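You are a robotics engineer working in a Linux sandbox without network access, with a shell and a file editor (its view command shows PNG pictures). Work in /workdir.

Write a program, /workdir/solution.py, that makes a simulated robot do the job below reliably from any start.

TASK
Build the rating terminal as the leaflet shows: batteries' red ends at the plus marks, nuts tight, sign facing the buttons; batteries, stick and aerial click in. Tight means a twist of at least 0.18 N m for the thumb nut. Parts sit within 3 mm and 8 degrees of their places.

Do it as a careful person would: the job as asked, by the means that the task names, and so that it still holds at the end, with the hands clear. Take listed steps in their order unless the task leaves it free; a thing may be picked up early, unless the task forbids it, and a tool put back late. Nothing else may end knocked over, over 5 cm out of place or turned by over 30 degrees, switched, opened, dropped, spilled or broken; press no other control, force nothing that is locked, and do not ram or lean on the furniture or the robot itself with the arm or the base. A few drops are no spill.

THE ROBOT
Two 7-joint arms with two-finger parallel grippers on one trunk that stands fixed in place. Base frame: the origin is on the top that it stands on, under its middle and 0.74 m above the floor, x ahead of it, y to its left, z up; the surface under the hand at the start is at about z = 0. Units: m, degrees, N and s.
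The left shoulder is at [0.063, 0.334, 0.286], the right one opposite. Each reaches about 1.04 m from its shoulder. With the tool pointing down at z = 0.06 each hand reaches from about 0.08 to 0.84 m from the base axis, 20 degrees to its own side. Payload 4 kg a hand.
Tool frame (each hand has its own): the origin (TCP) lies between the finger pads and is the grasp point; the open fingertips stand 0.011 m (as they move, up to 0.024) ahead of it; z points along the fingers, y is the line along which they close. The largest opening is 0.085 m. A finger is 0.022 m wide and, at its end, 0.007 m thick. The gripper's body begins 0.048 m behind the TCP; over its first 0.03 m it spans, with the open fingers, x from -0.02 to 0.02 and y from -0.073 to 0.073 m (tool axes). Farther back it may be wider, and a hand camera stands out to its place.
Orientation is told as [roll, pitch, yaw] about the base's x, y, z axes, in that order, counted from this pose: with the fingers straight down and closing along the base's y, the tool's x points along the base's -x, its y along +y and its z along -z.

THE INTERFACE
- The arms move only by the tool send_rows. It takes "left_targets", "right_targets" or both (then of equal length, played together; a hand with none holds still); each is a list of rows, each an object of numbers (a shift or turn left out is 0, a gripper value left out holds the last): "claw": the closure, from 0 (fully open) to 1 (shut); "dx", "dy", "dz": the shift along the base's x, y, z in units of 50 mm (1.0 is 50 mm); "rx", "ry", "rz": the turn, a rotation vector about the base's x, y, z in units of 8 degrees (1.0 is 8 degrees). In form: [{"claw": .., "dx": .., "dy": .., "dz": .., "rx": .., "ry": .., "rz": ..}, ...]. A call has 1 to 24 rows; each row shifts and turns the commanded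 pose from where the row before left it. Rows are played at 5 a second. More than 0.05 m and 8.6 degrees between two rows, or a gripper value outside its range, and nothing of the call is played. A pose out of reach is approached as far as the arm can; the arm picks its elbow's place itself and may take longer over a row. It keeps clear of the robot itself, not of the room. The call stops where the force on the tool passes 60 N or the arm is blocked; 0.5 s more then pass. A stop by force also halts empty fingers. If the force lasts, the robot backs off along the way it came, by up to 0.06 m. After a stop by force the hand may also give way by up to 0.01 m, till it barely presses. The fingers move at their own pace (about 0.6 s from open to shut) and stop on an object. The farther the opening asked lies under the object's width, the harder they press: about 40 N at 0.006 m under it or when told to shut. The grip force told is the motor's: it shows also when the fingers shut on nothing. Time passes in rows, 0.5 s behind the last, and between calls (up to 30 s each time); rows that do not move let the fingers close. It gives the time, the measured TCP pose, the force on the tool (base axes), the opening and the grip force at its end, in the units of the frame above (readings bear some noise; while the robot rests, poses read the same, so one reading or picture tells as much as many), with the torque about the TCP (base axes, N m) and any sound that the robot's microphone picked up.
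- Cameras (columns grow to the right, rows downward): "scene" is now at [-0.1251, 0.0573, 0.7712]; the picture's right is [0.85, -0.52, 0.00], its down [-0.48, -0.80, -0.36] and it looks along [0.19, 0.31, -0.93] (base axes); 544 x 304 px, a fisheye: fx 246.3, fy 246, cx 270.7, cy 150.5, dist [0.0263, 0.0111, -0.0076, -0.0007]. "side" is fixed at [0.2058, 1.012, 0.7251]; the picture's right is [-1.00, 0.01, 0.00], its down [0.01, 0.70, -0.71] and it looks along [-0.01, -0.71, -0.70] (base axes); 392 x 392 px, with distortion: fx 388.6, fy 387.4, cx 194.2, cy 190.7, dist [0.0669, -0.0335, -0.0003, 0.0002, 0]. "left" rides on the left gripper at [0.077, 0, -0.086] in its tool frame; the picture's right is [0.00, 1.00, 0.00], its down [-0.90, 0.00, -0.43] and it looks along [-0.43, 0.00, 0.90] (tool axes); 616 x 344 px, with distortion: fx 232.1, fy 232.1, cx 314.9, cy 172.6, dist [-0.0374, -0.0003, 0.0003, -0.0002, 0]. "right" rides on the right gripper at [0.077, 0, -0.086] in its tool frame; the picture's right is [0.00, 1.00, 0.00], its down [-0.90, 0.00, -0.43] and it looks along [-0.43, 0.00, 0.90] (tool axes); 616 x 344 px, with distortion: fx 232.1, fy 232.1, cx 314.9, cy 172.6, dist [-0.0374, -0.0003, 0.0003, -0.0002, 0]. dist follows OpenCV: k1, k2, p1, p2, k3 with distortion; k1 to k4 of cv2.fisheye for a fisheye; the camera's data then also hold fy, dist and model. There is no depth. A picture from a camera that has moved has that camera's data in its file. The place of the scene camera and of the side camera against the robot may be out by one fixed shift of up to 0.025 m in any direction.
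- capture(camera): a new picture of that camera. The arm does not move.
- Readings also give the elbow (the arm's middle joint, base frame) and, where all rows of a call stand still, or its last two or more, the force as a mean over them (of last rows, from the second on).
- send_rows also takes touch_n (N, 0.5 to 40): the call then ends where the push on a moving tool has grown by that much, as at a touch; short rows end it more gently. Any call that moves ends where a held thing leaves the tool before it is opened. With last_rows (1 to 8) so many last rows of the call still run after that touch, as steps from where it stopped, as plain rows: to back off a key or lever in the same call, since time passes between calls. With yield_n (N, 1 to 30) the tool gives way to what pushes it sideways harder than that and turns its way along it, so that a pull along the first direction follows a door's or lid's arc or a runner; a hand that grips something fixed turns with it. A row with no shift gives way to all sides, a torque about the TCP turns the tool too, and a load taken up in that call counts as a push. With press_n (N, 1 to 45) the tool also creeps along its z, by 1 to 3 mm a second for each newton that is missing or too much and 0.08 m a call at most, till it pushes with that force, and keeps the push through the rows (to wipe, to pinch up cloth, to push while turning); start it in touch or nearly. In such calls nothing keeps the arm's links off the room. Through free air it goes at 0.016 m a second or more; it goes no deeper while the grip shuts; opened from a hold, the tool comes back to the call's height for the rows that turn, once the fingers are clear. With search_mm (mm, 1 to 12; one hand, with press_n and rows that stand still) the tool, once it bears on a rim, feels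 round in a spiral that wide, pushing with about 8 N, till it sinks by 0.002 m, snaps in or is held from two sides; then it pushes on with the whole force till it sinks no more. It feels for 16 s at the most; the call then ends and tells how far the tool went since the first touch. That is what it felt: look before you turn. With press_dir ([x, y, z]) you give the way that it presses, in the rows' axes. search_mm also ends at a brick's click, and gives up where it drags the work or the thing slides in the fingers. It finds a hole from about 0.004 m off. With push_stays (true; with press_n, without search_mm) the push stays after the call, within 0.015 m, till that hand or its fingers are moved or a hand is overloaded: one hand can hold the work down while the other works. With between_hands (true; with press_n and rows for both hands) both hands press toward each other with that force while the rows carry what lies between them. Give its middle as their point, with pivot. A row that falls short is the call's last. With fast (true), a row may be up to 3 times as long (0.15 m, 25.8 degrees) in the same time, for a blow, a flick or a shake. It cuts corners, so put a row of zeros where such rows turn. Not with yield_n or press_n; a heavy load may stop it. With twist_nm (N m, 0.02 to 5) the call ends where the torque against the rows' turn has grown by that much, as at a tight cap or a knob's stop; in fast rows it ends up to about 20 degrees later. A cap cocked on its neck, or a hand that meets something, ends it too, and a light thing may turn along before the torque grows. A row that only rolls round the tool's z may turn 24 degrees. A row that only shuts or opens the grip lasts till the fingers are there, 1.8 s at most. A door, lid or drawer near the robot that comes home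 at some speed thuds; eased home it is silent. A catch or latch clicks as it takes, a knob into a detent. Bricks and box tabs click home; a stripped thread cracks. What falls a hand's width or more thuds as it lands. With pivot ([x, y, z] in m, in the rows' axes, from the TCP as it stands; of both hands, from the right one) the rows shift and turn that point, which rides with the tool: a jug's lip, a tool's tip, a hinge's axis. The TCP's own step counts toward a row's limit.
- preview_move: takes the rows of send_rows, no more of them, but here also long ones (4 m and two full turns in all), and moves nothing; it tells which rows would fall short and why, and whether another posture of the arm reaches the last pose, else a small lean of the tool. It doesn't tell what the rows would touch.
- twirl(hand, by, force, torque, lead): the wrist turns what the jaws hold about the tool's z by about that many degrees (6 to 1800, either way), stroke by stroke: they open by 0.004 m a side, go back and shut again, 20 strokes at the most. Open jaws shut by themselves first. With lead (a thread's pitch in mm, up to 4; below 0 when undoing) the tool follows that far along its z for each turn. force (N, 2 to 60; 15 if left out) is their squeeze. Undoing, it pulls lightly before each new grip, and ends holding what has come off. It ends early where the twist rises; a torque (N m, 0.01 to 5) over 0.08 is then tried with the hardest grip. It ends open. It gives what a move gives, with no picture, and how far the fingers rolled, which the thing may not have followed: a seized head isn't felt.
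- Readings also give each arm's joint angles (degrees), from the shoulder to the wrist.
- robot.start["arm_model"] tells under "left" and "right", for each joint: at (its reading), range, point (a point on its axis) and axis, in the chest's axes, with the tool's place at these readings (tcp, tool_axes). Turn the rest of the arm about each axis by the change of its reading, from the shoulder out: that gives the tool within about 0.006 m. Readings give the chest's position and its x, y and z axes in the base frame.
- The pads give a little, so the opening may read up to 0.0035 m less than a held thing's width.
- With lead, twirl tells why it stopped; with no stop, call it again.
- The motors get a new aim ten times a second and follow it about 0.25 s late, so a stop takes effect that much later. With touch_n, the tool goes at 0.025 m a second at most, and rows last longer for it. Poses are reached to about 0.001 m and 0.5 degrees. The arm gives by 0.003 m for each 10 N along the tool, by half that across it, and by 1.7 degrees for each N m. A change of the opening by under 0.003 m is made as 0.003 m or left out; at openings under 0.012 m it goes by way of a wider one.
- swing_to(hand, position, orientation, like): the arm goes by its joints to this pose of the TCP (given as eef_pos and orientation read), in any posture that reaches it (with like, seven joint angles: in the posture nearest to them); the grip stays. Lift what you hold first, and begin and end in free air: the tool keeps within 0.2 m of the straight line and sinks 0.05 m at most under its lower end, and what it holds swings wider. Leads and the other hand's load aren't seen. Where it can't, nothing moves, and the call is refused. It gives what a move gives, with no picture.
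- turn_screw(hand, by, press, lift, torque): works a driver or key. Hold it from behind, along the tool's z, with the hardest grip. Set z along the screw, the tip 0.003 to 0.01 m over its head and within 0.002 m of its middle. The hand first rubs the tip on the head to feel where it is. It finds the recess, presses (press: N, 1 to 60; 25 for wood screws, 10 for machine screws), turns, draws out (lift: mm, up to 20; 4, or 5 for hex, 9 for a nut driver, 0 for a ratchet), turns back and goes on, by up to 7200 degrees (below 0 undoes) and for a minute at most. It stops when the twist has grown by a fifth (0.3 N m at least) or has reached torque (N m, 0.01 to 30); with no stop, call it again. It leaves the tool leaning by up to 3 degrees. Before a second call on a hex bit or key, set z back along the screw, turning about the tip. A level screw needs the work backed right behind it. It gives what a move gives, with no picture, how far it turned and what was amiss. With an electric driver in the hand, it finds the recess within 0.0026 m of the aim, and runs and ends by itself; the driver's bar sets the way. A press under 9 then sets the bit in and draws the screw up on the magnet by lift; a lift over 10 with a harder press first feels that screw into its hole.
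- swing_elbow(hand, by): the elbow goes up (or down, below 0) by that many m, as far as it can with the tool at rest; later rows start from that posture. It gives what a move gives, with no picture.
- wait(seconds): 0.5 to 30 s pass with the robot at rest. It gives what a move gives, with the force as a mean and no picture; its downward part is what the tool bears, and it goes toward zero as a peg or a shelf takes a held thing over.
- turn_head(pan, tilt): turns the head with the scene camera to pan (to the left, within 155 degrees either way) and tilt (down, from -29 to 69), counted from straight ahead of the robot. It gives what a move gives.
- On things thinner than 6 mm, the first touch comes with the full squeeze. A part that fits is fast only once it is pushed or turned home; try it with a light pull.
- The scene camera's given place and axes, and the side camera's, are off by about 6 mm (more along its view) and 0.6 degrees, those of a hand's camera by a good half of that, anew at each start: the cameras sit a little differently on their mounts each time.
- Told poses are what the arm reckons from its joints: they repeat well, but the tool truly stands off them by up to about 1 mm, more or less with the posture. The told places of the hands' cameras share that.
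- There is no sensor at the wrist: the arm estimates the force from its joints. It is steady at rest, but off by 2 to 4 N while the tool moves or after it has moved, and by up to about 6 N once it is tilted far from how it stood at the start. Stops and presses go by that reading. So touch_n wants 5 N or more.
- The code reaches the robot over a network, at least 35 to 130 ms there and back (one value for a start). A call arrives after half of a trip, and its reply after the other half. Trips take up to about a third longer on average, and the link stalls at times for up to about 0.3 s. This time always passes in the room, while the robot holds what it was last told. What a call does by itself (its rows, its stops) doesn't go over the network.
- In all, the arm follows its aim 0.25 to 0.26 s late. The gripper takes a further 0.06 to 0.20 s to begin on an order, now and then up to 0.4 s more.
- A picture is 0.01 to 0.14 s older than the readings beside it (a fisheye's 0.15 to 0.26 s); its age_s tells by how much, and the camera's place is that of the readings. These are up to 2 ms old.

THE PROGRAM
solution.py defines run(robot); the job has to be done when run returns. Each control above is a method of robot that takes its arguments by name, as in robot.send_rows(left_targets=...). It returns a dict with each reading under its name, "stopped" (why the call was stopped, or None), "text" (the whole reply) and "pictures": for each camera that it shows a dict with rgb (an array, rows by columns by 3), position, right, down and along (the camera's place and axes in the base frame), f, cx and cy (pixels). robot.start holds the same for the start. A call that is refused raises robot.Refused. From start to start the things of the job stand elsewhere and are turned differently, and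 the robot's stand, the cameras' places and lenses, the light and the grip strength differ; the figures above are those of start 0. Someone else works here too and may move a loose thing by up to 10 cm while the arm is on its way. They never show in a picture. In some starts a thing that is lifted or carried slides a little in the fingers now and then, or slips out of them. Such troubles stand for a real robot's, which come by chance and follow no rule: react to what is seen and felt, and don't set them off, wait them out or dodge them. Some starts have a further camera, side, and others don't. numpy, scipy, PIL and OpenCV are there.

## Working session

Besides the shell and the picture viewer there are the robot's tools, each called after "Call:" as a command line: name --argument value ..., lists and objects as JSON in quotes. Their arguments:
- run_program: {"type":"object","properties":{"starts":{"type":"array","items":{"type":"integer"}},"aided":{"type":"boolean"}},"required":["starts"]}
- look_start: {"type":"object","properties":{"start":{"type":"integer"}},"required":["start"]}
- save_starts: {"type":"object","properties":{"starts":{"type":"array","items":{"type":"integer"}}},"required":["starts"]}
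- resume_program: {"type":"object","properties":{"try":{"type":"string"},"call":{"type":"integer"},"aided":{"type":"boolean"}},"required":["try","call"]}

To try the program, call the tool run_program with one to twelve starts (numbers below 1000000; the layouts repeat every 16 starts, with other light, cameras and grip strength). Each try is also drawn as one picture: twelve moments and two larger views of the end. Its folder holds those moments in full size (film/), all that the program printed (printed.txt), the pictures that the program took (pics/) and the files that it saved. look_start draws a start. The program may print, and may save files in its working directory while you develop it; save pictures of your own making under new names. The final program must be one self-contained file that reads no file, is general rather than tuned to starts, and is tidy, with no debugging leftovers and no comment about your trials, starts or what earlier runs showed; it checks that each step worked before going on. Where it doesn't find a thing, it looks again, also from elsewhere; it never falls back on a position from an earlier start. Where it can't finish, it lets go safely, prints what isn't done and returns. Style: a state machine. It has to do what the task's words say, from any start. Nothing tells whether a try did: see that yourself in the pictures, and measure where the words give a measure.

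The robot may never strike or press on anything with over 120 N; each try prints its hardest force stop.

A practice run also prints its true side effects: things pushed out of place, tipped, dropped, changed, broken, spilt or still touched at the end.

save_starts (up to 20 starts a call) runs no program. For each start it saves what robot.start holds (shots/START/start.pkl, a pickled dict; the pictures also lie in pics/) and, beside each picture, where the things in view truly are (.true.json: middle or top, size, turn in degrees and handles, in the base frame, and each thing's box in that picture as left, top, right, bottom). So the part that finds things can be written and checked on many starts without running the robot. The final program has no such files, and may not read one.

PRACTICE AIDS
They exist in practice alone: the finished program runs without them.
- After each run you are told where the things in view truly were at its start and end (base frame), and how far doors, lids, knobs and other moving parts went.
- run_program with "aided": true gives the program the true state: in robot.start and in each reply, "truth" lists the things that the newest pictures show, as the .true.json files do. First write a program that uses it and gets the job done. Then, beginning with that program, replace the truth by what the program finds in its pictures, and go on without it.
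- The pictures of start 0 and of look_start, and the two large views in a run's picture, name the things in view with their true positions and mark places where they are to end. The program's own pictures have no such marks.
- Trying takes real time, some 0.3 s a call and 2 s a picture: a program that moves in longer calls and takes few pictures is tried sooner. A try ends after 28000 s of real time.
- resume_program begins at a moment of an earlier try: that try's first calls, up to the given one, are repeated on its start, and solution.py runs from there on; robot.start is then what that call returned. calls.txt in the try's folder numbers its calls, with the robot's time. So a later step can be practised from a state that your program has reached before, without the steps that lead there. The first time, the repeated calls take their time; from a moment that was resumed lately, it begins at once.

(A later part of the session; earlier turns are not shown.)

```bash
cd /workdir; wc -l src/*.py; cat src/00_head.py src/10_geometry.py
```

```text
    15 src/00_head.py
   333 src/10_geometry.py
   122 src/15_models.py
   268 src/20_vision.py
   271 src/25_finding.py
   315 src/30_arm.py
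   205 src/35_parts.py
   596 src/40_job.py
  2125 total
"""Builds the rating terminal with two arms and their hand cameras."""

import collections
import contextlib
import copy
import dataclasses
import functools
import itertools

import cv2
import numpy as np
from scipy.ndimage import gaussian_filter1d
from scipy.spatial.transform import Rotation


# --------------------------------------------------------------------------- geometry

MM = 0.001
EX, EY, EZ = np.eye(3)
TOOL_DOWN = np.diag([-1.0, 1.0, -1.0])


def unit(v):
    return np.asarray(v, float) / (np.linalg.norm(v, axis=-1, keepdims=True) + 1e-12)


def length(v):
    return float(np.linalg.norm(v))


def lengths(v):
    return np.sqrt((v * v).sum(-1))


def wrap(degrees):
    return (degrees + 180.0) % 360.0 - 180.0


def frame(rotation=None, origin=(0, 0, 0)):
    T = np.eye(4)
    if rotation is not None:
        T[:3, :3] = rotation
    T[:3, 3] = origin
    return T


def shift(x, y, z):
    return frame(None, (x, y, z))


def turn(axis, degrees):
    return frame(cv2.Rodrigues(unit(axis) * np.radians(degrees))[0])


def level(x, y, z, yaw):
    return shift(x, y, z) @ turn(EZ, yaw)


def axes(x, z, origin=(0, 0, 0)):
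    """The frame with this z axis whose x axis is nearest to x."""
    z = unit(z)
    y = unit(np.cross(z, x))
    return frame(np.column_stack([np.cross(y, z), y, z]), origin)


def moved(T, step):
    """T shifted by step along the base's axes."""
    return frame(T[:3, :3], T[:3, 3] + step)


def inverse(T):
    return frame(T[:3, :3].T, -T[:3, :3].T @ T[:3, 3])


def carry(T, points):
    return np.asarray(points, float) @ T[:3, :3].T + T[:3, 3]


def from_twist(v):
    return frame(cv2.Rodrigues(np.array(v[3:6], float))[0], v[:3])


def to_twist(T):
    return np.r_[T[:3, 3], Rotation.from_matrix(T[:3, :3]).as_rotvec()]


def yaw_of(T):
    return float(np.degrees(np.arctan2(T[1, 0], T[0, 0])))


def angle(a, b):
    return float(np.degrees(np.arccos(np.clip(np.dot(unit(a), unit(b)), -1, 1))))


def apart(A, B):
    """Distance (m) and angle (degrees) between two frames."""
    v = to_twist(inverse(A) @ B)
    return length(v[:3]), float(np.degrees(length(v[3:])))


# --------------------------------------------------------------------------- shapes

class Solid:
    """A box, or with two radii a cone or cylinder along z, given in mm.

    bores (x, y, radius) run through it along z. edges says which of its edges pictures are
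    matched with: "all", "upper" (not the lower face's), "top" (the upper face's only), "flanks" or None.
    """

    def __init__(self, lo, hi, colour, edges, bores=(), radii=None):
        self.lo, self.hi = np.array(lo, float) * MM, np.array(hi, float) * MM
        self.colour, self.edges = colour, edges
        self.bores = np.array(bores, float).reshape(-1, 3) * MM
        self.middle, self.half = (self.lo + self.hi) / 2, (self.hi - self.lo) / 2
        self.radii = None if radii is None else np.array(radii, float) * MM
        self.flare = 0 if radii is None else (self.radii[1] - self.radii[0]) / (2 * self.half[2])

    def radius(self, z):
        return self.radii[0] + self.flare * (z - self.lo[2])

    def outline(self, spacing):
        """Points on its edges, and the edges' directions there."""
        heights = {"all": [self.hi[2], self.lo[2]], "flanks": []}.get(self.edges, [self.hi[2]])
        parts = [ring((x, y, z), r - 3e-5, spacing) for x, y, r in self.bores for z in (self.lo[2], self.hi[2])]
        if self.radii is not None:
            return parts + [ring((*self.middle[:2], z), self.radius(z) + 3e-5, spacing) for z in heights]
        (x0, y0, z0), (x1, y1, z1) = self.lo, self.hi
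        corners = [(x0, y0), (x1, y0), (x1, y1), (x0, y1)]
        for a, b in zip(corners, corners[1:] + corners[:1]):
            parts += [segment((*a, z), (*b, z), spacing) for z in heights]
            if self.edges != "top":
                parts.append(segment((*a, z0), (*a, z1), spacing))
        return parts

    def flanks(self, eye, spacing):
        """A round solid's two silhouette lines as seen from eye."""
        to_eye = eye[:2] - self.middle[:2]
        cosine = self.radius(eye[2]) / length(to_eye)
        if abs(cosine) > 0.9:
            return []
        lines = []
        for a in np.arctan2(to_eye[1], to_eye[0]) + np.array([-1, 1]) * np.arccos(cosine):
            foot, head = self.middle[:2] + np.outer(self.radii + 3e-5, (np.cos(a), np.sin(a)))
            lines.append(segment((*foot, self.lo[2]), (*head, self.hi[2]), spacing))
        return lines

    def trace(self, eye, rays):
        """Distance along each ray to the surface (inf for a miss), and the normal there."""
        near, far = (self.lo - eye) / rays, (self.hi - eye) / rays
        near, far = np.minimum(near, far), np.maximum(near, far)
        if self.radii is not None:
            enter, leave = pierce(eye, rays, self.middle, self.radius(eye[2]), self.flare)
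            near[:, :2], far[:, :2] = enter[:, None], leave[:, None]
        face, t, end = near.argmax(1), near.max(1), far.min(1)
        t = np.where((t <= end) & (t > 0), t, np.inf)
        normal = -np.eye(3)[face] * np.sign(rays)
        spot = eye + rays * np.where(np.isfinite(t), t, 0)[:, None]
        if self.radii is not None:
            outward = unit(unit((spot - self.middle) * (1, 1, 0)) - self.flare * EZ)
            normal = np.where((face < 2)[:, None], outward, normal)
        for bore in self.bores:
            inside = np.flatnonzero(np.isfinite(t) & (lengths(spot[:, :2] - bore[:2]) < bore[2]))
            leave = pierce(eye, rays[inside], bore, bore[2], 0)[1]
            t[inside] = np.where(leave < end[inside], leave, np.inf)
            normal[inside] = unit((bore - eye - rays[inside] * np.minimum(leave, 9)[:, None]) * (1, 1, 0))
        return t, normal

    def corners(self):
        """Points whose convex hull is the solid."""
        if self.radii is None:
            return np.array(list(itertools.product(*zip(self.lo, self.hi))))
        return np.concatenate([ring((*self.middle[:2], z), r, r * 0.4)[0]
                               for z, r in zip((self.lo[2], self.hi[2]), self.radii)])

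    def skin(self, spacing):
        """Points all over its surface."""
        x, y, z = (np.linspace(a, b, 1 + int(np.ceil((b - a) / spacing - 0.05))) for a, b in zip(self.lo, self.hi))
        grid = np.stack(np.meshgrid(x, y, z), -1).reshape(-1, 3)
        points = grid[(np.abs(grid - self.middle) > self.half - 1e-6).any(1)]
        if self.radii is None:
            return points
        faces = points[lengths(points[:, :2] - self.middle[:2]) < self.radius(points[:, 2]) - 1e-4]
        return np.concatenate([faces] + [ring((*self.middle[:2], h), self.radius(h), spacing)[0] for h in z])

    def facets(self, area):
        """For each face: evenly spread points, one for about each `area`, and their normals times their areas."""
        def spread(size):
            k = np.arange(max(5, round(size / area)))[:, None]
            return (k + 0.5) / len(k), (0.618 * k + 0.3) % 1, np.full(k.shape, size / len(k))

        for side, (a, b, c) in itertools.product((-1, 1), ((EX, EY, EZ), (EY, EZ, EX), (EZ, EX, EY))):
            if self.radii is None:
                u, v, size = spread(4 * (a @ self.half) * (b @ self.half))
                yield self.middle + ((2 * u - 1) * a + (2 * v - 1) * b + side * c) * self.half, side * c * size
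            elif c is EZ:
                radius = self.radii[(side + 1) // 2]
                u, v, size = spread(np.pi * radius ** 2)
                yield self.middle + side * c * self.half + radius * np.sqrt(u) * compass(360 * v), side * c * size
            elif c is EX:
                u, v, size = spread(2 * np.pi * self.radii.mean() * self.half[2])
                outward, z = side * compass(180 * v), (2 * u - 1) * self.half[2]
                yield self.middle + z * EZ + self.radius(self.middle[2] + z) * outward, (outward - self.flare * EZ) * size


def compass(degrees):
    return np.cos(np.radians(degrees)) * EX + np.sin(np.radians(degrees)) * EY


BEARINGS = np.array([np.sqrt(1 - z * z) * compass(137.5 * k) + z * EZ for k, z in enumerate(np.linspace(-1, 1, 150))])


def ring(centre, radius, spacing):
    a = np.linspace(0, 2 * np.pi, max(8, int(2 * np.pi * radius / spacing + 0.37)), endpoint=False)
    return centre + radius * np.c_[np.cos(a), np.sin(a), 0 * a], np.c_[-np.sin(a), np.cos(a), 0 * a]


def segment(a, b, spacing):
    a, b = np.array(a, float), np.array(b, float)
    n = int(length(b - a) / spacing + 0.37)
    return a + np.outer((np.arange(n) + 0.5) / max(n, 1), b - a), np.tile(unit(b - a), (n, 1))


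def pierce(eye, rays, centre, radius, flare):
    """Where rays enter and leave an endless upright cone that has this radius at the eye's height."""
    o, growth = eye[:2] - centre[:2], flare * rays[:, 2]
    a = (rays[:, :2] ** 2).sum(1) - growth ** 2 + 1e-18
    b = rays[:, :2] @ o - growth * radius
    disc = b * b - a * (o @ o - radius * radius)
    root = np.sqrt(np.maximum(disc, 0))
    enter = np.where((a < 0) & (growth < 0), -np.inf, (-b - root) / a)
    leave = np.where((a < 0) & (growth > 0), np.inf, (-b + root) / a)
    return np.where(disc > 0, enter, np.inf), np.where(disc > 0, leave, -np.inf)


def box(x, y, size_x, size_y, z0, z1, colour, edges="upper", bores=()):
    return Solid((x - size_x / 2, y - size_y / 2, z0), (x + size_x / 2, y + size_y / 2, z1), colour, edges, bores)


def cone(x, y, r0, r1, z0, z1, colour, edges="upper", bore=0):
    r = max(r0, r1)
    return Solid((x - r, y - r, z0), (x + r, y + r, z1), colour, edges, [(x, y, bore)] if bore else (), (r0, r1))


def rod(x, y, radius, z0, z1, colour, edges="upper", bore=0):
    return cone(x, y, radius, radius, z0, z1, colour, edges, bore)


def patch(x, y, size_x, size_y, z, colour):
    return box(x, y, size_x, size_y, z, z + 0.05, colour, "top")


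class Shape:
    """A rigid body made of solids."""

    def __init__(self, solids):
        self.solids = solids
        self.lo, self.hi = np.min([s.lo for s in solids], 0), np.max([s.hi for s in solids], 0)
        self.middle, self.reach = (self.lo + self.hi) / 2, length(self.hi - self.lo) / 2
        self.middles, self.halves = np.array([s.middle for s in solids]), np.array([s.half for s in solids])
        self.round = np.array([s.radii is not None for s in solids])
        self.corners = np.concatenate([s.corners() for s in solids])
        self.outlines = {}

    def outline(self, eye, spacing):
        if spacing not in self.outlines:
            self.outlines[spacing] = [p for s in self.solids if s.edges for p in s.outline(spacing)]
        parts = self.outlines[spacing] + [p for s in self.solids if s.radii is not None and s.edges not in ("top", None)
                                          for p in s.flanks(eye, spacing)]
        return np.concatenate([p[0] for p in parts]), np.concatenate([p[1] for p in parts])

    def tinted(self):
        """For each of its paints, the brightest last: points on the painted surface, their normals times their areas,
        and which of them show from each of the BEARINGS."""
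        area, found = (length(self.hi - self.lo) / 9) ** 2, []
        for name, paint in reversed(PAINTS.items()):
            facets = [facet for s in self.solids if s.colour == paint for facet in s.facets(area)]
            if facets:
                points, areas = (np.concatenate(column) for column in zip(*facets))
                shows = np.array([self.shows(points + 0.3 * MM * unit(areas), 0.2 * bearing) for bearing in BEARINGS])
                bare = shows.any(0)
                found.append((name, points[bare], areas[bare], shows[:, bare]))
        return found

    def shows(self, points, eye):
        return np.all([s.trace(eye, unit(points - eye) + 1e-12)[0] > lengths(points - eye) for s in self.solids], 0)

    def gap(self, points):
        """Signed distance of each point from the nearest solid."""
        offset = np.abs(points[:, None] - self.middles)
        q = offset - self.halves
        q[:, self.round, 0] = lengths(offset[:, self.round, :2]) - self.halves[self.round, 0]
        q[:, self.round, 1] = -1.0
        return (lengths(np.maximum(q, 0)) + np.minimum(q.max(2), 0)).min(1)

    def balls(self, spacing):
        """Its surface as balls (x, y, z, radius) of no size."""
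        points = np.concatenate([s.skin(spacing) for s in self.solids if s.half[2] > 0.1 * MM])
        return np.c_[points, np.zeros(len(points))]


def clearance(poses, balls, bodies, enough):
    """How far balls (x, y, z, radius), taken to each of the poses, stay off the table and the bodies."""
    points = np.concatenate([carry(T, balls[:, :3]) for T in poses])
    radii = np.tile(balls[:, 3], len(poses))
    least = min(enough, (points[:, 2] - radii).min())
    lo, hi = (points - radii[:, None]).min(0), (points + radii[:, None]).max(0)
    for shape, T in bodies:
        centre = carry(T, shape.middle)
        if length(centre - np.clip(centre, lo, hi)) > shape.reach + least:
            continue
        local = carry(inverse(T), points)
        near = np.flatnonzero(lengths(local - np.clip(local, shape.lo, shape.hi)) - radii < max(least, 1e-9))
        if len(near):
            least = min(least, (shape.gap(local[near]) - radii[near]).min())
    return float(least)


def unseen(bodies):
    return [index for index, (shape, _) in enumerate(bodies) if shape.solids[0].colour == UNSEEN]


def aimed_at(eye, rays, centre, radius):
    """Indices of the unit rays that pass through a ball."""
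    to_centre = centre - eye
    far = to_centre @ to_centre - radius * radius
    return np.arange(len(rays)) if far <= 0 else np.flatnonzero(rays @ to_centre > np.sqrt(far))


def cast(bodies, eye, rays):
    """Distance, shaded colour and body index (-1: the table) that unit rays from eye meet."""
    depth = np.where(rays[:, 2] < -1e-6, eye[2] / np.maximum(-rays[:, 2], 1e-6), 9.0)
    colour, owner = np.tile(np.array(WOOD, float), (len(rays), 1)), np.full(len(rays), -1)
    for index, (shape, T) in enumerate(bodies):
        near = aimed_at(eye, rays, carry(T, shape.middle), shape.reach)
        if not len(near):
            continue
        local_eye, local = (eye - T[:3, 3]) @ T[:3, :3], rays[near] @ T[:3, :3] + 1e-12
        for solid in shape.solids:
            some = aimed_at(local_eye, local, solid.middle, length(solid.half))
            if not len(some):
                continue
            t, normal = solid.trace(local_eye, local[some])
            first = t < depth[near[some]]
            hit = near[some[first]]
            depth[hit], owner[hit] = t[first], index
            colour[hit] = np.outer(0.62 + 0.38 * (normal[first] @ T[2, :3]), solid.colour)
    return depth, colour, owner
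```

```bash
cd /workdir; cat src/15_models.py src/20_vision.py
```

```text
# --------------------------------------------------------------------------- the things (sizes in mm)

WOOD, WHITE, STEEL, BLACK = (200, 170, 120), (225, 228, 228), (205, 205, 205), (36, 37, 40)
HOLE, SLATE, GREY, BRASS = (6, 6, 8), (105, 113, 124), (132, 139, 149), (185, 145, 35)
UNSEEN = (20, 20, 20)  # marks solids that only hide things: their edges are never matched
PAINTS = {"red": (200, 38, 30), "orange": (230, 120, 20), "yellow": (230, 200, 35), "teal": (22, 150, 160),
          "green": (35, 155, 55), "purple": (105, 38, 165), "blue": (25, 78, 180), "black": BLACK}
BUTTON_COLOURS = ("red", "orange", "yellow", "teal", "green")
SIDES = (-1, 1)
BAYS, BAY_Y, MARK_X, MARK_Y = (-67, 0, 67), 36, 20, 16
FLOOR, RAILS, RIM, PLATE_SEAT = 7.2, 11.6, 28.6, 30
STUD_X, STUD_Y, BUTTON_Y, BUTTON_PITCH, BLOCK_Y, SOCKET_X = 113, 36, -34, 42, 46, 67
PLATE_TOP, BOARD_TOP, TRAY_TOP = 3.8, 3, 12


def case_shape():
    wall, shaded = (130, 140, 155), (70, 78, 92)
    solids = [box(0, 0, 264, 134, 0, FLOOR, SLATE, None)]
    solids += [box(0, BUTTON_Y + side * 15, 236, 6, FLOOR, RAILS, (128, 138, 150), "top") for side in SIDES]
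    for side in SIDES:
        solids += [box(0, side * 68.1, 270, 3.8, 0, RIM, wall, "all"), box(side * 133.1, 0, 3.8, 132.4, 0, RIM, wall, "all"),
                   rod(side * STUD_X, STUD_Y, 7, FLOOR, RIM - 0.1, shaded), rod(side * STUD_X, STUD_Y, 7, RIM - 0.1, RIM, wall, "top"),
                   rod(side * STUD_X, STUD_Y, 2.8, RIM, 44, STEEL), rod(side * 110, BUTTON_Y, 2.3, FLOOR, 21, shaded, None)]
    for x in BAYS:
        solids.append(box(x, BAY_Y, 36, 8, FLOOR, 10.5, BLACK))
        for side in SIDES:
            solids += [patch(x + side * MARK_X, MARK_Y, 9.2, 2.6, FLOOR, (235, 170, 160)),
                       box(x + side * 27.3, BAY_Y, 2.3, 10, FLOOR, 20.5, shaded, None),
                       patch(x + side * 27.3, BAY_Y, 2.3, 10, 20.5, STEEL)]
            solids += [box(x + side * 18, BAY_Y + across * 9, 5.7, 2.7, FLOOR, 18, BLACK) for across in SIDES]
    return Shape(solids)


def board_shape():
    solids = [box(0, 0, 236, 42, 0, BOARD_TOP, (35, 130, 60), "all", [(side * 110, 0, 2.95) for side in SIDES])]
    solids += [rod(k * BUTTON_PITCH, 0, 8.9, BOARD_TOP, 12, (55, 55, 60), "all", 4.1) for k in range(-2, 3)]
    for side in SIDES:
        solids += [box((k - 1.5) * BUTTON_PITCH, side * 11.1, 9, 6, BOARD_TOP, 4, (50, 52, 55), "top") for k in range(4)]
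        solids.append(patch(0, side * 17, 200, 3, BOARD_TOP, (175, 165, 70)))
    return Shape(solids)


def plate_shape():
    holes = [(k * BUTTON_PITCH, BUTTON_Y, 14.7) for k in range(-2, 3)] + [(side * STUD_X, STUD_Y, 3.3) for side in SIDES]
    solids = [box(0, 0, 270, 140, 0, PLATE_TOP, WHITE, "all", holes),
              box(0, BLOCK_Y, 82, 18, PLATE_TOP, 19.8, WHITE), patch(0, BLOCK_Y, 70.6, 4.6, 19.8, BLACK),
              box(-SOCKET_X, BLOCK_Y, 21.6, 13.6, PLATE_TOP, 16.2, (50, 50, 50), "all"), patch(-SOCKET_X, BLOCK_Y, 12.7, 5.3, 16.2, HOLE),
              rod(SOCKET_X, BLOCK_Y, 6.1, PLATE_TOP, 7.8, BRASS, "all"), rod(SOCKET_X, BLOCK_Y, 2.55, 7.8, 14.8, BRASS)]
    solids += [patch((k - 2) * BUTTON_PITCH, -10, 29.7, 7.6, PLATE_TOP, PAINTS[name]) for k, name in enumerate(BUTTON_COLOURS)]
    return Shape(solids)


def tray_shape():
    solids = [box(0, 0, 250, 210, 0, TRAY_TOP, GREY, "all"), box(0, 87, 84, 20, TRAY_TOP, 28, GREY)]
    solids += [rod(50 * k, -80, 4.3, TRAY_TOP, TRAY_TOP + 0.05, HOLE, "top") for k in range(-2, 3)]
    solids += [box(38 * k + 19, y, 5, 3, TRAY_TOP, 16, GREY, None) for k in range(-3, 3) for y in (-34, -15)]
    return Shape(solids)


def button_shape(paint):
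    return Shape([rod(0, 0, 3.7, 0, 7, paint, None), rod(0, 0, 17.15, 7, 10, paint, "all"),
                  rod(0, 0, 14, 10, 24, paint, "flanks"), cone(0, 0, 14, 12.1, 24, 30, paint)])


CASE, BOARD, PLATE, TRAY = case_shape(), board_shape(), plate_shape(), tray_shape()
BATTERY = Shape([rod(0, 0, 7, -24.5, 9, BLACK, "all"), rod(0, 0, 7, 9, 24.5, PAINTS["red"], "all")])
NUT = Shape([rod(0, 0, 12.8, -7, 7, BLACK, "all", 3.2)])
STICK = Shape([box(0, 0, 12, 4.5, 0, 9, (165, 165, 170)), box(0, 0, 17.4, 8.6, 9, 41.7, PAINTS["purple"], "all")])
AERIAL = Shape([rod(0, 0, 6.3, 0, 28, BLACK, "all"), cone(0, 0, 6.3, 3.9, 28, 79, BLACK)])
SIGN = Shape([box(0, 0, 70, 4, 0, 75, PAINTS["blue"], "all")])
LEAFLET = Shape([box(0, 75 + 6.5 * k, 434, 194 - 13 * k, 22.5 * k, 22.5 * k + 22.5, UNSEEN, None) for k in range(12)])
WALL = Shape([box(0, -500, 3000, 1000, -500, 1500, UNSEEN, None)])
PLATE_REST = Shape([box(0, 100, 136, 276, -100, 100, UNSEEN, None)])  # in the frame of the board that lies on it
FOOTPRINT = np.concatenate([points for points, _ in box(0, 0, 270, 140, 0, 7, UNSEEN, "top").outline(10 * MM)])
TRUNK = Shape([rod(0, 0, 51, 0, 50, UNSEEN, None), rod(0, 0, 44, 50, 88, UNSEEN, None), box(-21, 0, 158, 56, 86, 109, UNSEEN, None),
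               box(-25, 0, 85, 34, 109, 400, UNSEEN, None), box(-90, 0, 140, 150, 400, 850, UNSEEN, None)]
              + [rod(60, side * 330, 48, 0, 340, UNSEEN, None) for side in SIDES])

NOMINAL_MOUNT = frame(Rotation.from_euler("ZXZ", (-90, 25.5, 180), degrees=True).as_matrix(), (0.077, 0, -0.0857))
FULL_OPENING = 0.085
TURNING_HAND = np.array([(*(out * compass(degrees) + z * EZ), 0.023) for out, z in ((0.08, 0.165), (0.068, 0.228))
                         for degrees in range(0, 360, 15)])  # the balls that the camera sweeps through above a nut


def fingertip(width):
    """How far the fingertips stand ahead of the TCP at this opening."""
    return np.sqrt(0.0575 ** 2 - (width / 2 - 0.0057) ** 2) - 0.033


def finger_shape(width, matched=False):
    """The fingers as their own camera sees them: to match with a picture, or to hide what is behind."""
    y, tip = width / 2 / MM, fingertip(width) / MM
    solids = []
    for side in SIDES:
        if matched:
            solids += [box(0, side * (y + 4.15), 22, 5.1, tip - 37.5, tip - 3.5, (250, 250, 250), "all"),
                       box(0, side * (y + 0.8), 21.8, 1.6, tip - 37.5, tip - 3.5, BLACK, "all"),
                       box(0, side * (y + 0.8), 15, 1.6, tip - 3.5, tip - 0.4, BLACK, None),
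                       box(0, side * (y + 10), 15, 6.5, tip - 39.5, tip - 7.5, BLACK, "all")]
        else:
            solids += [box(0, side * (y + 3.6), 22.6, 7.2, tip - 38, tip - 2.5, UNSEEN, None),
                       box(0, side * (y + 7), 16, 14, tip - 40, tip + 0.3, UNSEEN, None)]
        solids += [box(0, side * (y + 18), 28, 32, tip - 62, tip - 42, UNSEEN, None),
                   box(0, side * (37 + y / 2), 40, 64 + y / 4, -95, tip - 56, UNSEEN, None)]
    return Shape(solids + [box(0, 0, 72, 80, -150, -68, UNSEEN, None)])


@functools.lru_cache(maxsize=None)
def hand_balls(width):
    """The gripper, its camera and the wrist as balls (x, y, z, radius) in the tool's frame."""
    y, tip = width / 2 / MM, fingertip(width) / MM
    half = [(x, y + dy, tip, 0) for x in (-11, -5.5, 0, 5.5, 11) for dy in (0, 3.7, 7.4)]
    half += [(x, y + 3.7, tip - z, 3.7) for x in (-7.5, -2.5, 2.5, 7.5) for z in range(4, 39, 5)]
    half += [(x, y + 7.3 + max(0, z - 14) * 0.3, tip - z, 6) for x in (-3, 3) for z in range(13, 45, 6)]
    half += [(x, y + dy, tip - 50, 9) for x in (-7, 7) for dy in (9, 23)]
    half += [(x, (y + 23) * (1 - t) + (55 + y / 5) * t, (tip - 50) * (1 - t) - 85 * t, 10) for x in (-9, 9) for t in (0.33, 0.67, 1)]
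    half += [(x, y / 2 + 12, tip / 2 - 52, 12) for x in (-8, 8)] + [(62, 25, -160, 24), (0, 10, -102, 38)]
    rest = [(80, 0, -97, 22), (55, 0, -118, 16), (-48, 0, -110, 22), (0, 0, -140, 42)] + [(0, 0, -z, 48) for z in (185, 230, 275, 320)]
    half = np.array(half, float)
    return np.concatenate([half, half * (1, -1, 1, 1), np.array(rest, float)]) * MM
# --------------------------------------------------------------------------- pictures

HUES = {"red": (0, 15, 0.5), "orange": (27, 12, 0.66), "yellow": (53, 13, 0.64), "green": (124, 39, 0.2),
        "teal": (182, 19, 0.4), "blue": (223, 17, 0.38), "purple": (280, 28, 0.35)}  # hue, spread, least saturation


def ramp(x, middle, spread):
    return np.clip(0.5 + (x - middle) / (2 * spread), 0, 1)


def evened(rgb):
    """The picture with the colour cast and the exposure that make the table's wood look as usual."""
    hue, saturation, value = np.moveaxis(cv2.cvtColor(rgb[::4, ::4].copy(), cv2.COLOR_RGB2HSV), -1, 0)
    wood = rgb[::4, ::4][(hue > 20) & (hue < 55) & (saturation > 0.22) & (saturation < 0.6) & (value > 70)]
    if len(wood) < 400:
        return rgb
    gains = (WOOD / np.median(wood, 0)).astype(np.float32)
    return rgb * gains.mean() * (gains / gains.mean()) ** 0.7


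def tones(rgb):
    """For each tone, how much of it each pixel has (0 to 1)."""
    hue, saturation, value = np.moveaxis(cv2.cvtColor(rgb, cv2.COLOR_RGB2HSV), -1, 0)
    chroma = saturation * value
    shares = {name: ramp(-np.abs(wrap(hue - middle)), -spread, 3) * ramp(saturation, least, 0.07) * ramp(chroma, 75 * least + 6, 8)
              for name, (middle, spread, least) in HUES.items()}
    shares["wood"] = ramp(-np.abs(hue - 38), -24, 4) * ramp(saturation, 0.2, 0.07)
    plain = ramp(-chroma, -42, 10)
    around = cv2.morphologyEx(value, cv2.MORPH_CLOSE, np.ones((61, 61), np.uint8))
    shares["black"] = plain * ramp(-value / np.clip(around, 80, 150), -0.6, 0.15)
    shares["white"] = ramp(-saturation, -0.22, 0.07) * ramp(value, 172, 22)
    shares["grey"] = (1 - shares["wood"]) * (1 - shares["white"]) * (1 - shares["green"])
    shares["any"] = 1 - shares["wood"]
    return shares


class View:
    """A hand camera's picture, with the tool's pose and the grip's opening at that moment."""

    def __init__(self, picture, mount, width, offset=(0, 0, 0)):
        self.rgb = picture["rgb"].astype(np.float32)
        self.f = np.array([picture["f"], picture.get("fy", picture["f"])])
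        self.centre = np.array([picture["cx"], picture["cy"]])
        self.dist = np.r_[picture.get("dist", []), np.zeros(5)][:5]
        told = np.column_stack([picture["right"], picture["down"], picture["along"]])
        self.told = frame(Rotation.from_matrix(told).as_matrix(), picture["position"]) @ inverse(NOMINAL_MOUNT)
        self.mount, self.width, self.offset = mount, width, offset
        self.fingers, self.other_arm = finger_shape(width), []

    def tones(self):
        return tones(evened(cv2.GaussianBlur(self.rgb, (0, 0), 0.7)))

    @property
    def tool(self):
        return moved(self.told, self.offset)

    @property
    def hiding(self):
        return [(self.fingers, self.tool)] + self.other_arm

    @property
    def camera(self):
        return self.tool @ self.mount

    @property
    def eye(self):
        return self.camera[:3, 3]

    def warp(self, xy):
        k1, k2, p1, p2, k3 = self.dist
        x, y = xy[..., 0], xy[..., 1]
        rr = np.minimum(x * x + y * y, 4.0)
        gain = 1 + rr * (k1 + rr * (k2 + rr * k3))
        return np.stack([x * gain + 2 * p1 * x * y + p2 * (rr + 2 * x * x),
                         y * gain + p1 * (rr + 2 * y * y) + 2 * p2 * x * y], -1)

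    def project(self, points):
        q = carry(inverse(self.camera), points)
        pixels = self.warp(q[..., :2] / np.maximum(q[..., 2:], 1e-4)) * self.f + self.centre
        return np.where(q[..., 2:] > 0.01, pixels, -1e3)

    def rays(self, pixels):
        target = (np.asarray(pixels, float) - self.centre) / self.f
        xy = target.copy()
        for _ in range(7):
            xy += target - self.warp(xy)
        return unit(np.concatenate([xy, np.ones_like(xy[..., :1])], -1)) @ self.camera[:3, :3].T

    def on_plane(self, pixels, z):
        rays = self.rays(pixels)
        return self.eye + rays * ((z - self.eye[2]) / np.minimum(rays[..., 2:], -1e-3))

    def inside(self, pixels, margin):
        return np.all((pixels > margin) & (pixels < np.array(self.rgb.shape[1::-1]) - 1 - margin), -1)

    def sample(self, pixels):
        pixels = np.asarray(pixels, np.float32)
        return cv2.remap(self.rgb, pixels[..., 0], pixels[..., 1], cv2.INTER_CUBIC, borderMode=cv2.BORDER_REPLICATE)


def unshaded(colours, paints):
    """Rows of colours with most of the light and shade of each row's paint taken out."""
    return colours - 0.8 * (colours * paints[:, None]).sum(2, keepdims=True) * paints[:, None]


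class Edges:
    """The edges of a body that a view should show, and where the picture has them."""

    BESIDE = np.array([-2.2, -0.6, 0.6, 2.2])

    def __init__(self, view, shape, T, others):
        self.view, self.shape = view, shape
        eye = carry(inverse(T), view.eye)
        spacing = 2.0 ** np.round(np.log2(length(eye - shape.middle) * shape.reach ** 0.33 * 0.032))
        points, tangents = shape.outline(eye, spacing)
        world = carry(T, points)
        pixels = view.project(world)
        along = view.project(world + 1e-4 * tangents @ T[:3, :3].T) - pixels
        sight = lengths(world - view.eye)
        keep = np.flatnonzero(view.inside(pixels, 4) & (lengths(along) * sight > 0.25e-4 * view.f[0]))
        bodies = [(shape, T)] + others
        keep = keep[cast(bodies, view.eye, unit(world[keep] - view.eye))[0] > sight[keep] - 0.4 * MM]
        normals = unit(along[keep]) @ np.array([[0, 1.0], [-1, 0]])
        beside = pixels[keep, None] + self.BESIDE[:, None] * normals[:, None]
        _, colours, owners = cast(bodies, view.eye, view.rays(beside.reshape(-1, 2)))
        colours, owners = colours.reshape(-1, 4, 3), owners.reshape(-1, 4)
        vivid = np.ptp(colours, axis=2) * (owners == 0) * (shape.reach < 0.06)
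        paints = unit(colours[np.arange(len(keep)), vivid.argmax(1)]) * (vivid.max(1, keepdims=True) > 50)
        colours = unshaded(colours, paints)
        step = colours[:, 2] - colours[:, 1]
        clutter = lengths(colours[:, 0] - colours[:, 1]) + lengths(colours[:, 3] - colours[:, 2])
        unsure = np.isin(owners, unseen(bodies)).any(1)
        good = (lengths(step) > 25) & (clutter < 0.4 * lengths(step)) & ~unsure
        self.index = keep[good]
        self.points, self.normals, self.step, self.paints = points[self.index], normals[good], step[good], paints[good]
        self.found, self.strength = np.zeros((len(self.points), 2)), np.zeros(len(self.points))

    def seek(self, T, span):
        """Looks up to span pixels to either side of each edge for the matching step in colour."""
        if not len(self.points):
            return
        offsets = np.arange(-span - 2.5, span + 2.6, 0.5)
        pixels = self.view.project(carry(T, self.points))
        line = pixels[:, None] + offsets[:, None] * self.normals[:, None]
        along = 0.8 * self.normals[:, None, ::-1] * (1, -1)
        profile = unshaded((self.view.sample(line - along) + self.view.sample(line + along)) / 2, self.paints)
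        slope = gaussian_filter1d(profile, 1.3, axis=1, order=1)[:, 3:-3] * 2
        offsets, size = offsets[3:-3], lengths(slope)
        agree = np.clip(0.35 + np.einsum("nkc,nc->nk", slope, unit(self.step)) / (size + 1e-6), 0, 1)
        peak = np.zeros(size.shape, bool)
        peak[:, 1:-1] = (size[:, 1:-1] >= size[:, :-2]) & (size[:, 1:-1] > size[:, 2:])
        score = np.sqrt(size) * agree * peak * np.exp(-0.5 * (offsets / (0.9 * span)) ** 2)
        rows, best = np.arange(len(size)), np.clip(score.argmax(1), 1, size.shape[1] - 2)
        a, b, c = (size[rows, best + k] for k in (-1, 0, 1))
        offset = offsets[best] + 0.25 * np.clip((a - c) / np.minimum(a - 2 * b + c, -1e-6), -1, 1)
        self.found = pixels + offset[:, None] * self.normals
        self.strength = np.clip((b - 2.0) / 10.0, 0, 1) * agree[rows, best] * (score[rows, best] > 0)

    def misses(self, T):
        return ((self.view.project(carry(T, self.points)) - self.found) * self.normals).sum(1)

    def slopes(self, T, about):
        """How the misses change as the body is twisted in the frame `about`."""
        world = carry(T, self.points)
        base = self.view.project(world)
        pull = np.stack([((self.view.project(world + 1e-6 * axis) - base) * self.normals).sum(1) / 1e-6
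                         for axis in about[:3, :3].T], 1)
        return np.hstack([pull, np.cross(carry(inverse(about), world), pull)])

    def equations(self, T, slopes, span, tool_slack):
        """Normal equations [H | g] of the misses, allowing for the told tool pose and the body's seeming size to be a little off."""
        misses = self.misses(T)
        weights = self.strength * np.maximum(1 - (misses / (0.6 * span + 0.3)) ** 2, 0) ** 2
        of_tool = self.slopes(T, self.view.tool)
        sight = (carry(T, self.shape.middle) - self.view.eye) @ self.view.tool[:3, :3]
        J = np.column_stack([of_tool * tool_slack, of_tool[:, :3] @ sight * MM / self.shape.reach, slopes, misses])
        G = J.T @ (J * weights[:, None])
        return (G[7:, 7:] - G[7:, :7] @ np.linalg.solve(G[:7, :7] + np.eye(7), G[:7, 7:]))[:-1]

    def tally(self, T):
        """The weight of the edges that were found in their place, and that of all."""
        weights = np.minimum(lengths(self.step), 120) / 120
        near = np.clip(1.6 - np.abs(self.misses(T)), 0, 1) * np.minimum(3 * self.strength, 1)
        return np.array([weights @ near, weights.sum()])


def slack(mm, degrees):
    """Standard deviations of a twist: mm along and degrees about x, y and z."""
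    return np.r_[np.broadcast_to(mm, 3) * MM, np.radians(np.broadcast_to(degrees, 3))]


TOOL_SLACK, NO_SLACK = slack(0.25, 0.035), slack(1e-3, 1e-4)


def fit(views, shape, T, others, leeway, spans, about=None, expected=None):
    """Refines a body's pose by its edges; gives the pose and the share of its edges that match.

    leeway is how far it may be from the expected pose, in the frame `about` (the base's axes
    at its middle by default); spans are the search widths in pixels, pass by pass.
    """
    expected = T if expected is None else expected
    about = frame(None, carry(expected, shape.middle)) if about is None else about
    tool_slack = TOOL_SLACK if len(views) > 1 else NO_SLACK
    for number, span in enumerate(spans):
        if number % 3 == 0:
            matches = [Edges(view, shape, T, others + view.hiding) for view in views]
        system = np.zeros((6, 7))
        for edges in matches:
            edges.seek(T, span)
            system += edges.equations(T, edges.slopes(T, about), span, tool_slack)
        strayed = to_twist(inverse(about) @ T @ inverse(expected) @ about)
        step = -np.linalg.solve(system[:, :6] + np.diag(leeway ** -2.0), system[:, 6] + strayed / leeway ** 2)
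        T = about @ from_twist(step) @ inverse(about) @ T
    found, wanted = sum(edges.tally(T) for edges in matches)
    return T, found / (wanted + 3)


def refit(views, shape, T, others, leeway, about=None):
    """Like fit, but where that matches badly it also starts from around the expected pose."""
    about = frame(None, carry(T, shape.middle)) if about is None else about
    spans = (6, 5, 4, 3, 3, 2, 2, 1.5)
    pose, quality = fit(views, shape, T, others, leeway, spans, about)
    wide = np.diag(leeway)[leeway * np.r_[1, 1, 1, [shape.reach] * 3] > 0.9 * MM]
    for size, twist in itertools.product((1, -1, 2, -2, 3.5, -3.5), wide):
        if quality < 0.65:
            start = about @ from_twist(size * twist) @ inverse(about) @ T
            other, better = fit(views, shape, start, others, leeway, spans, about, T)
            if better > quality + 0.12:
                pose, quality = other, better
    return pose, quality


def fit_mount(views, shape, expected, others, mount):
    """Refines the camera's place on the hand by the edges of a body and of the fingers.

    Gives that place, the body's pose and the share of the edges that match.
    """
    prior = np.eye(12)
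    prior[6:9, 9:] = np.cross(np.eye(3), mount[:3, 3]).T
    prior /= np.r_[slack((20, 20, 1.5), (0.1, 0.1, 20)), slack(4, 0.5)][:, None]
    T, about = expected, frame(None, expected[:3, 3])
    for span in (14, 12, 10, 9, 8, 7, 6, 5, 4, 4, 3, 3, 2, 2, 1.5, 1.5):
        system, tally = np.zeros((12, 13)), 0
        for view in views:
            view.mount = mount
            edges = Edges(view, shape, T, others + view.hiding)
            edges.seek(T, span)
            system += edges.equations(T, np.hstack([edges.slopes(T, about), -edges.slopes(T, view.tool)]), span, TOOL_SLACK)
            fingers = Edges(view, finger_shape(view.width, matched=True), view.tool, [(shape, T)] + others)
            fingers.seek(view.tool, span)
            system[6:, 6:] += fingers.equations(view.tool, -fingers.slopes(view.tool, view.tool), span, slack(0.2, 0.3))
            tally += np.array([edges.tally(T), fingers.tally(view.tool)])
        strayed = np.r_[to_twist(inverse(about) @ T @ inverse(expected) @ about),
                        mount[:3, 3] - NOMINAL_MOUNT[:3, 3], to_twist(mount @ inverse(NOMINAL_MOUNT))[3:]]
        step = -np.linalg.solve(system[:, :12] + prior.T @ prior, system[:, 12] + prior.T @ (np.diag(prior) * strayed))
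        T, mount = about @ from_twist(step[:6]) @ inverse(about) @ T, from_twist(step[6:]) @ mount
    return mount, T, (tally[:, 0] / (tally[:, 1] + 3)) @ (0.7, 0.3)


def calibrate(views, shape, T, others):
    """Like fit_mount, from the camera's told place and, as long as that matches badly, from places around it."""
    best = fit_mount(views, shape, T, others, NOMINAL_MOUNT)
    for step in [None] + [side * axis for axis in (7 * EZ, 5 * EY, 5 * EX) for side in SIDES] + [None]:
        if step is None or best[2] < 0.75:
            start = best[0] if step is None else NOMINAL_MOUNT @ shift(*step * MM)
            best = max(best, fit_mount(views, shape, T, others, start), key=lambda found: found[2])
    return best
```

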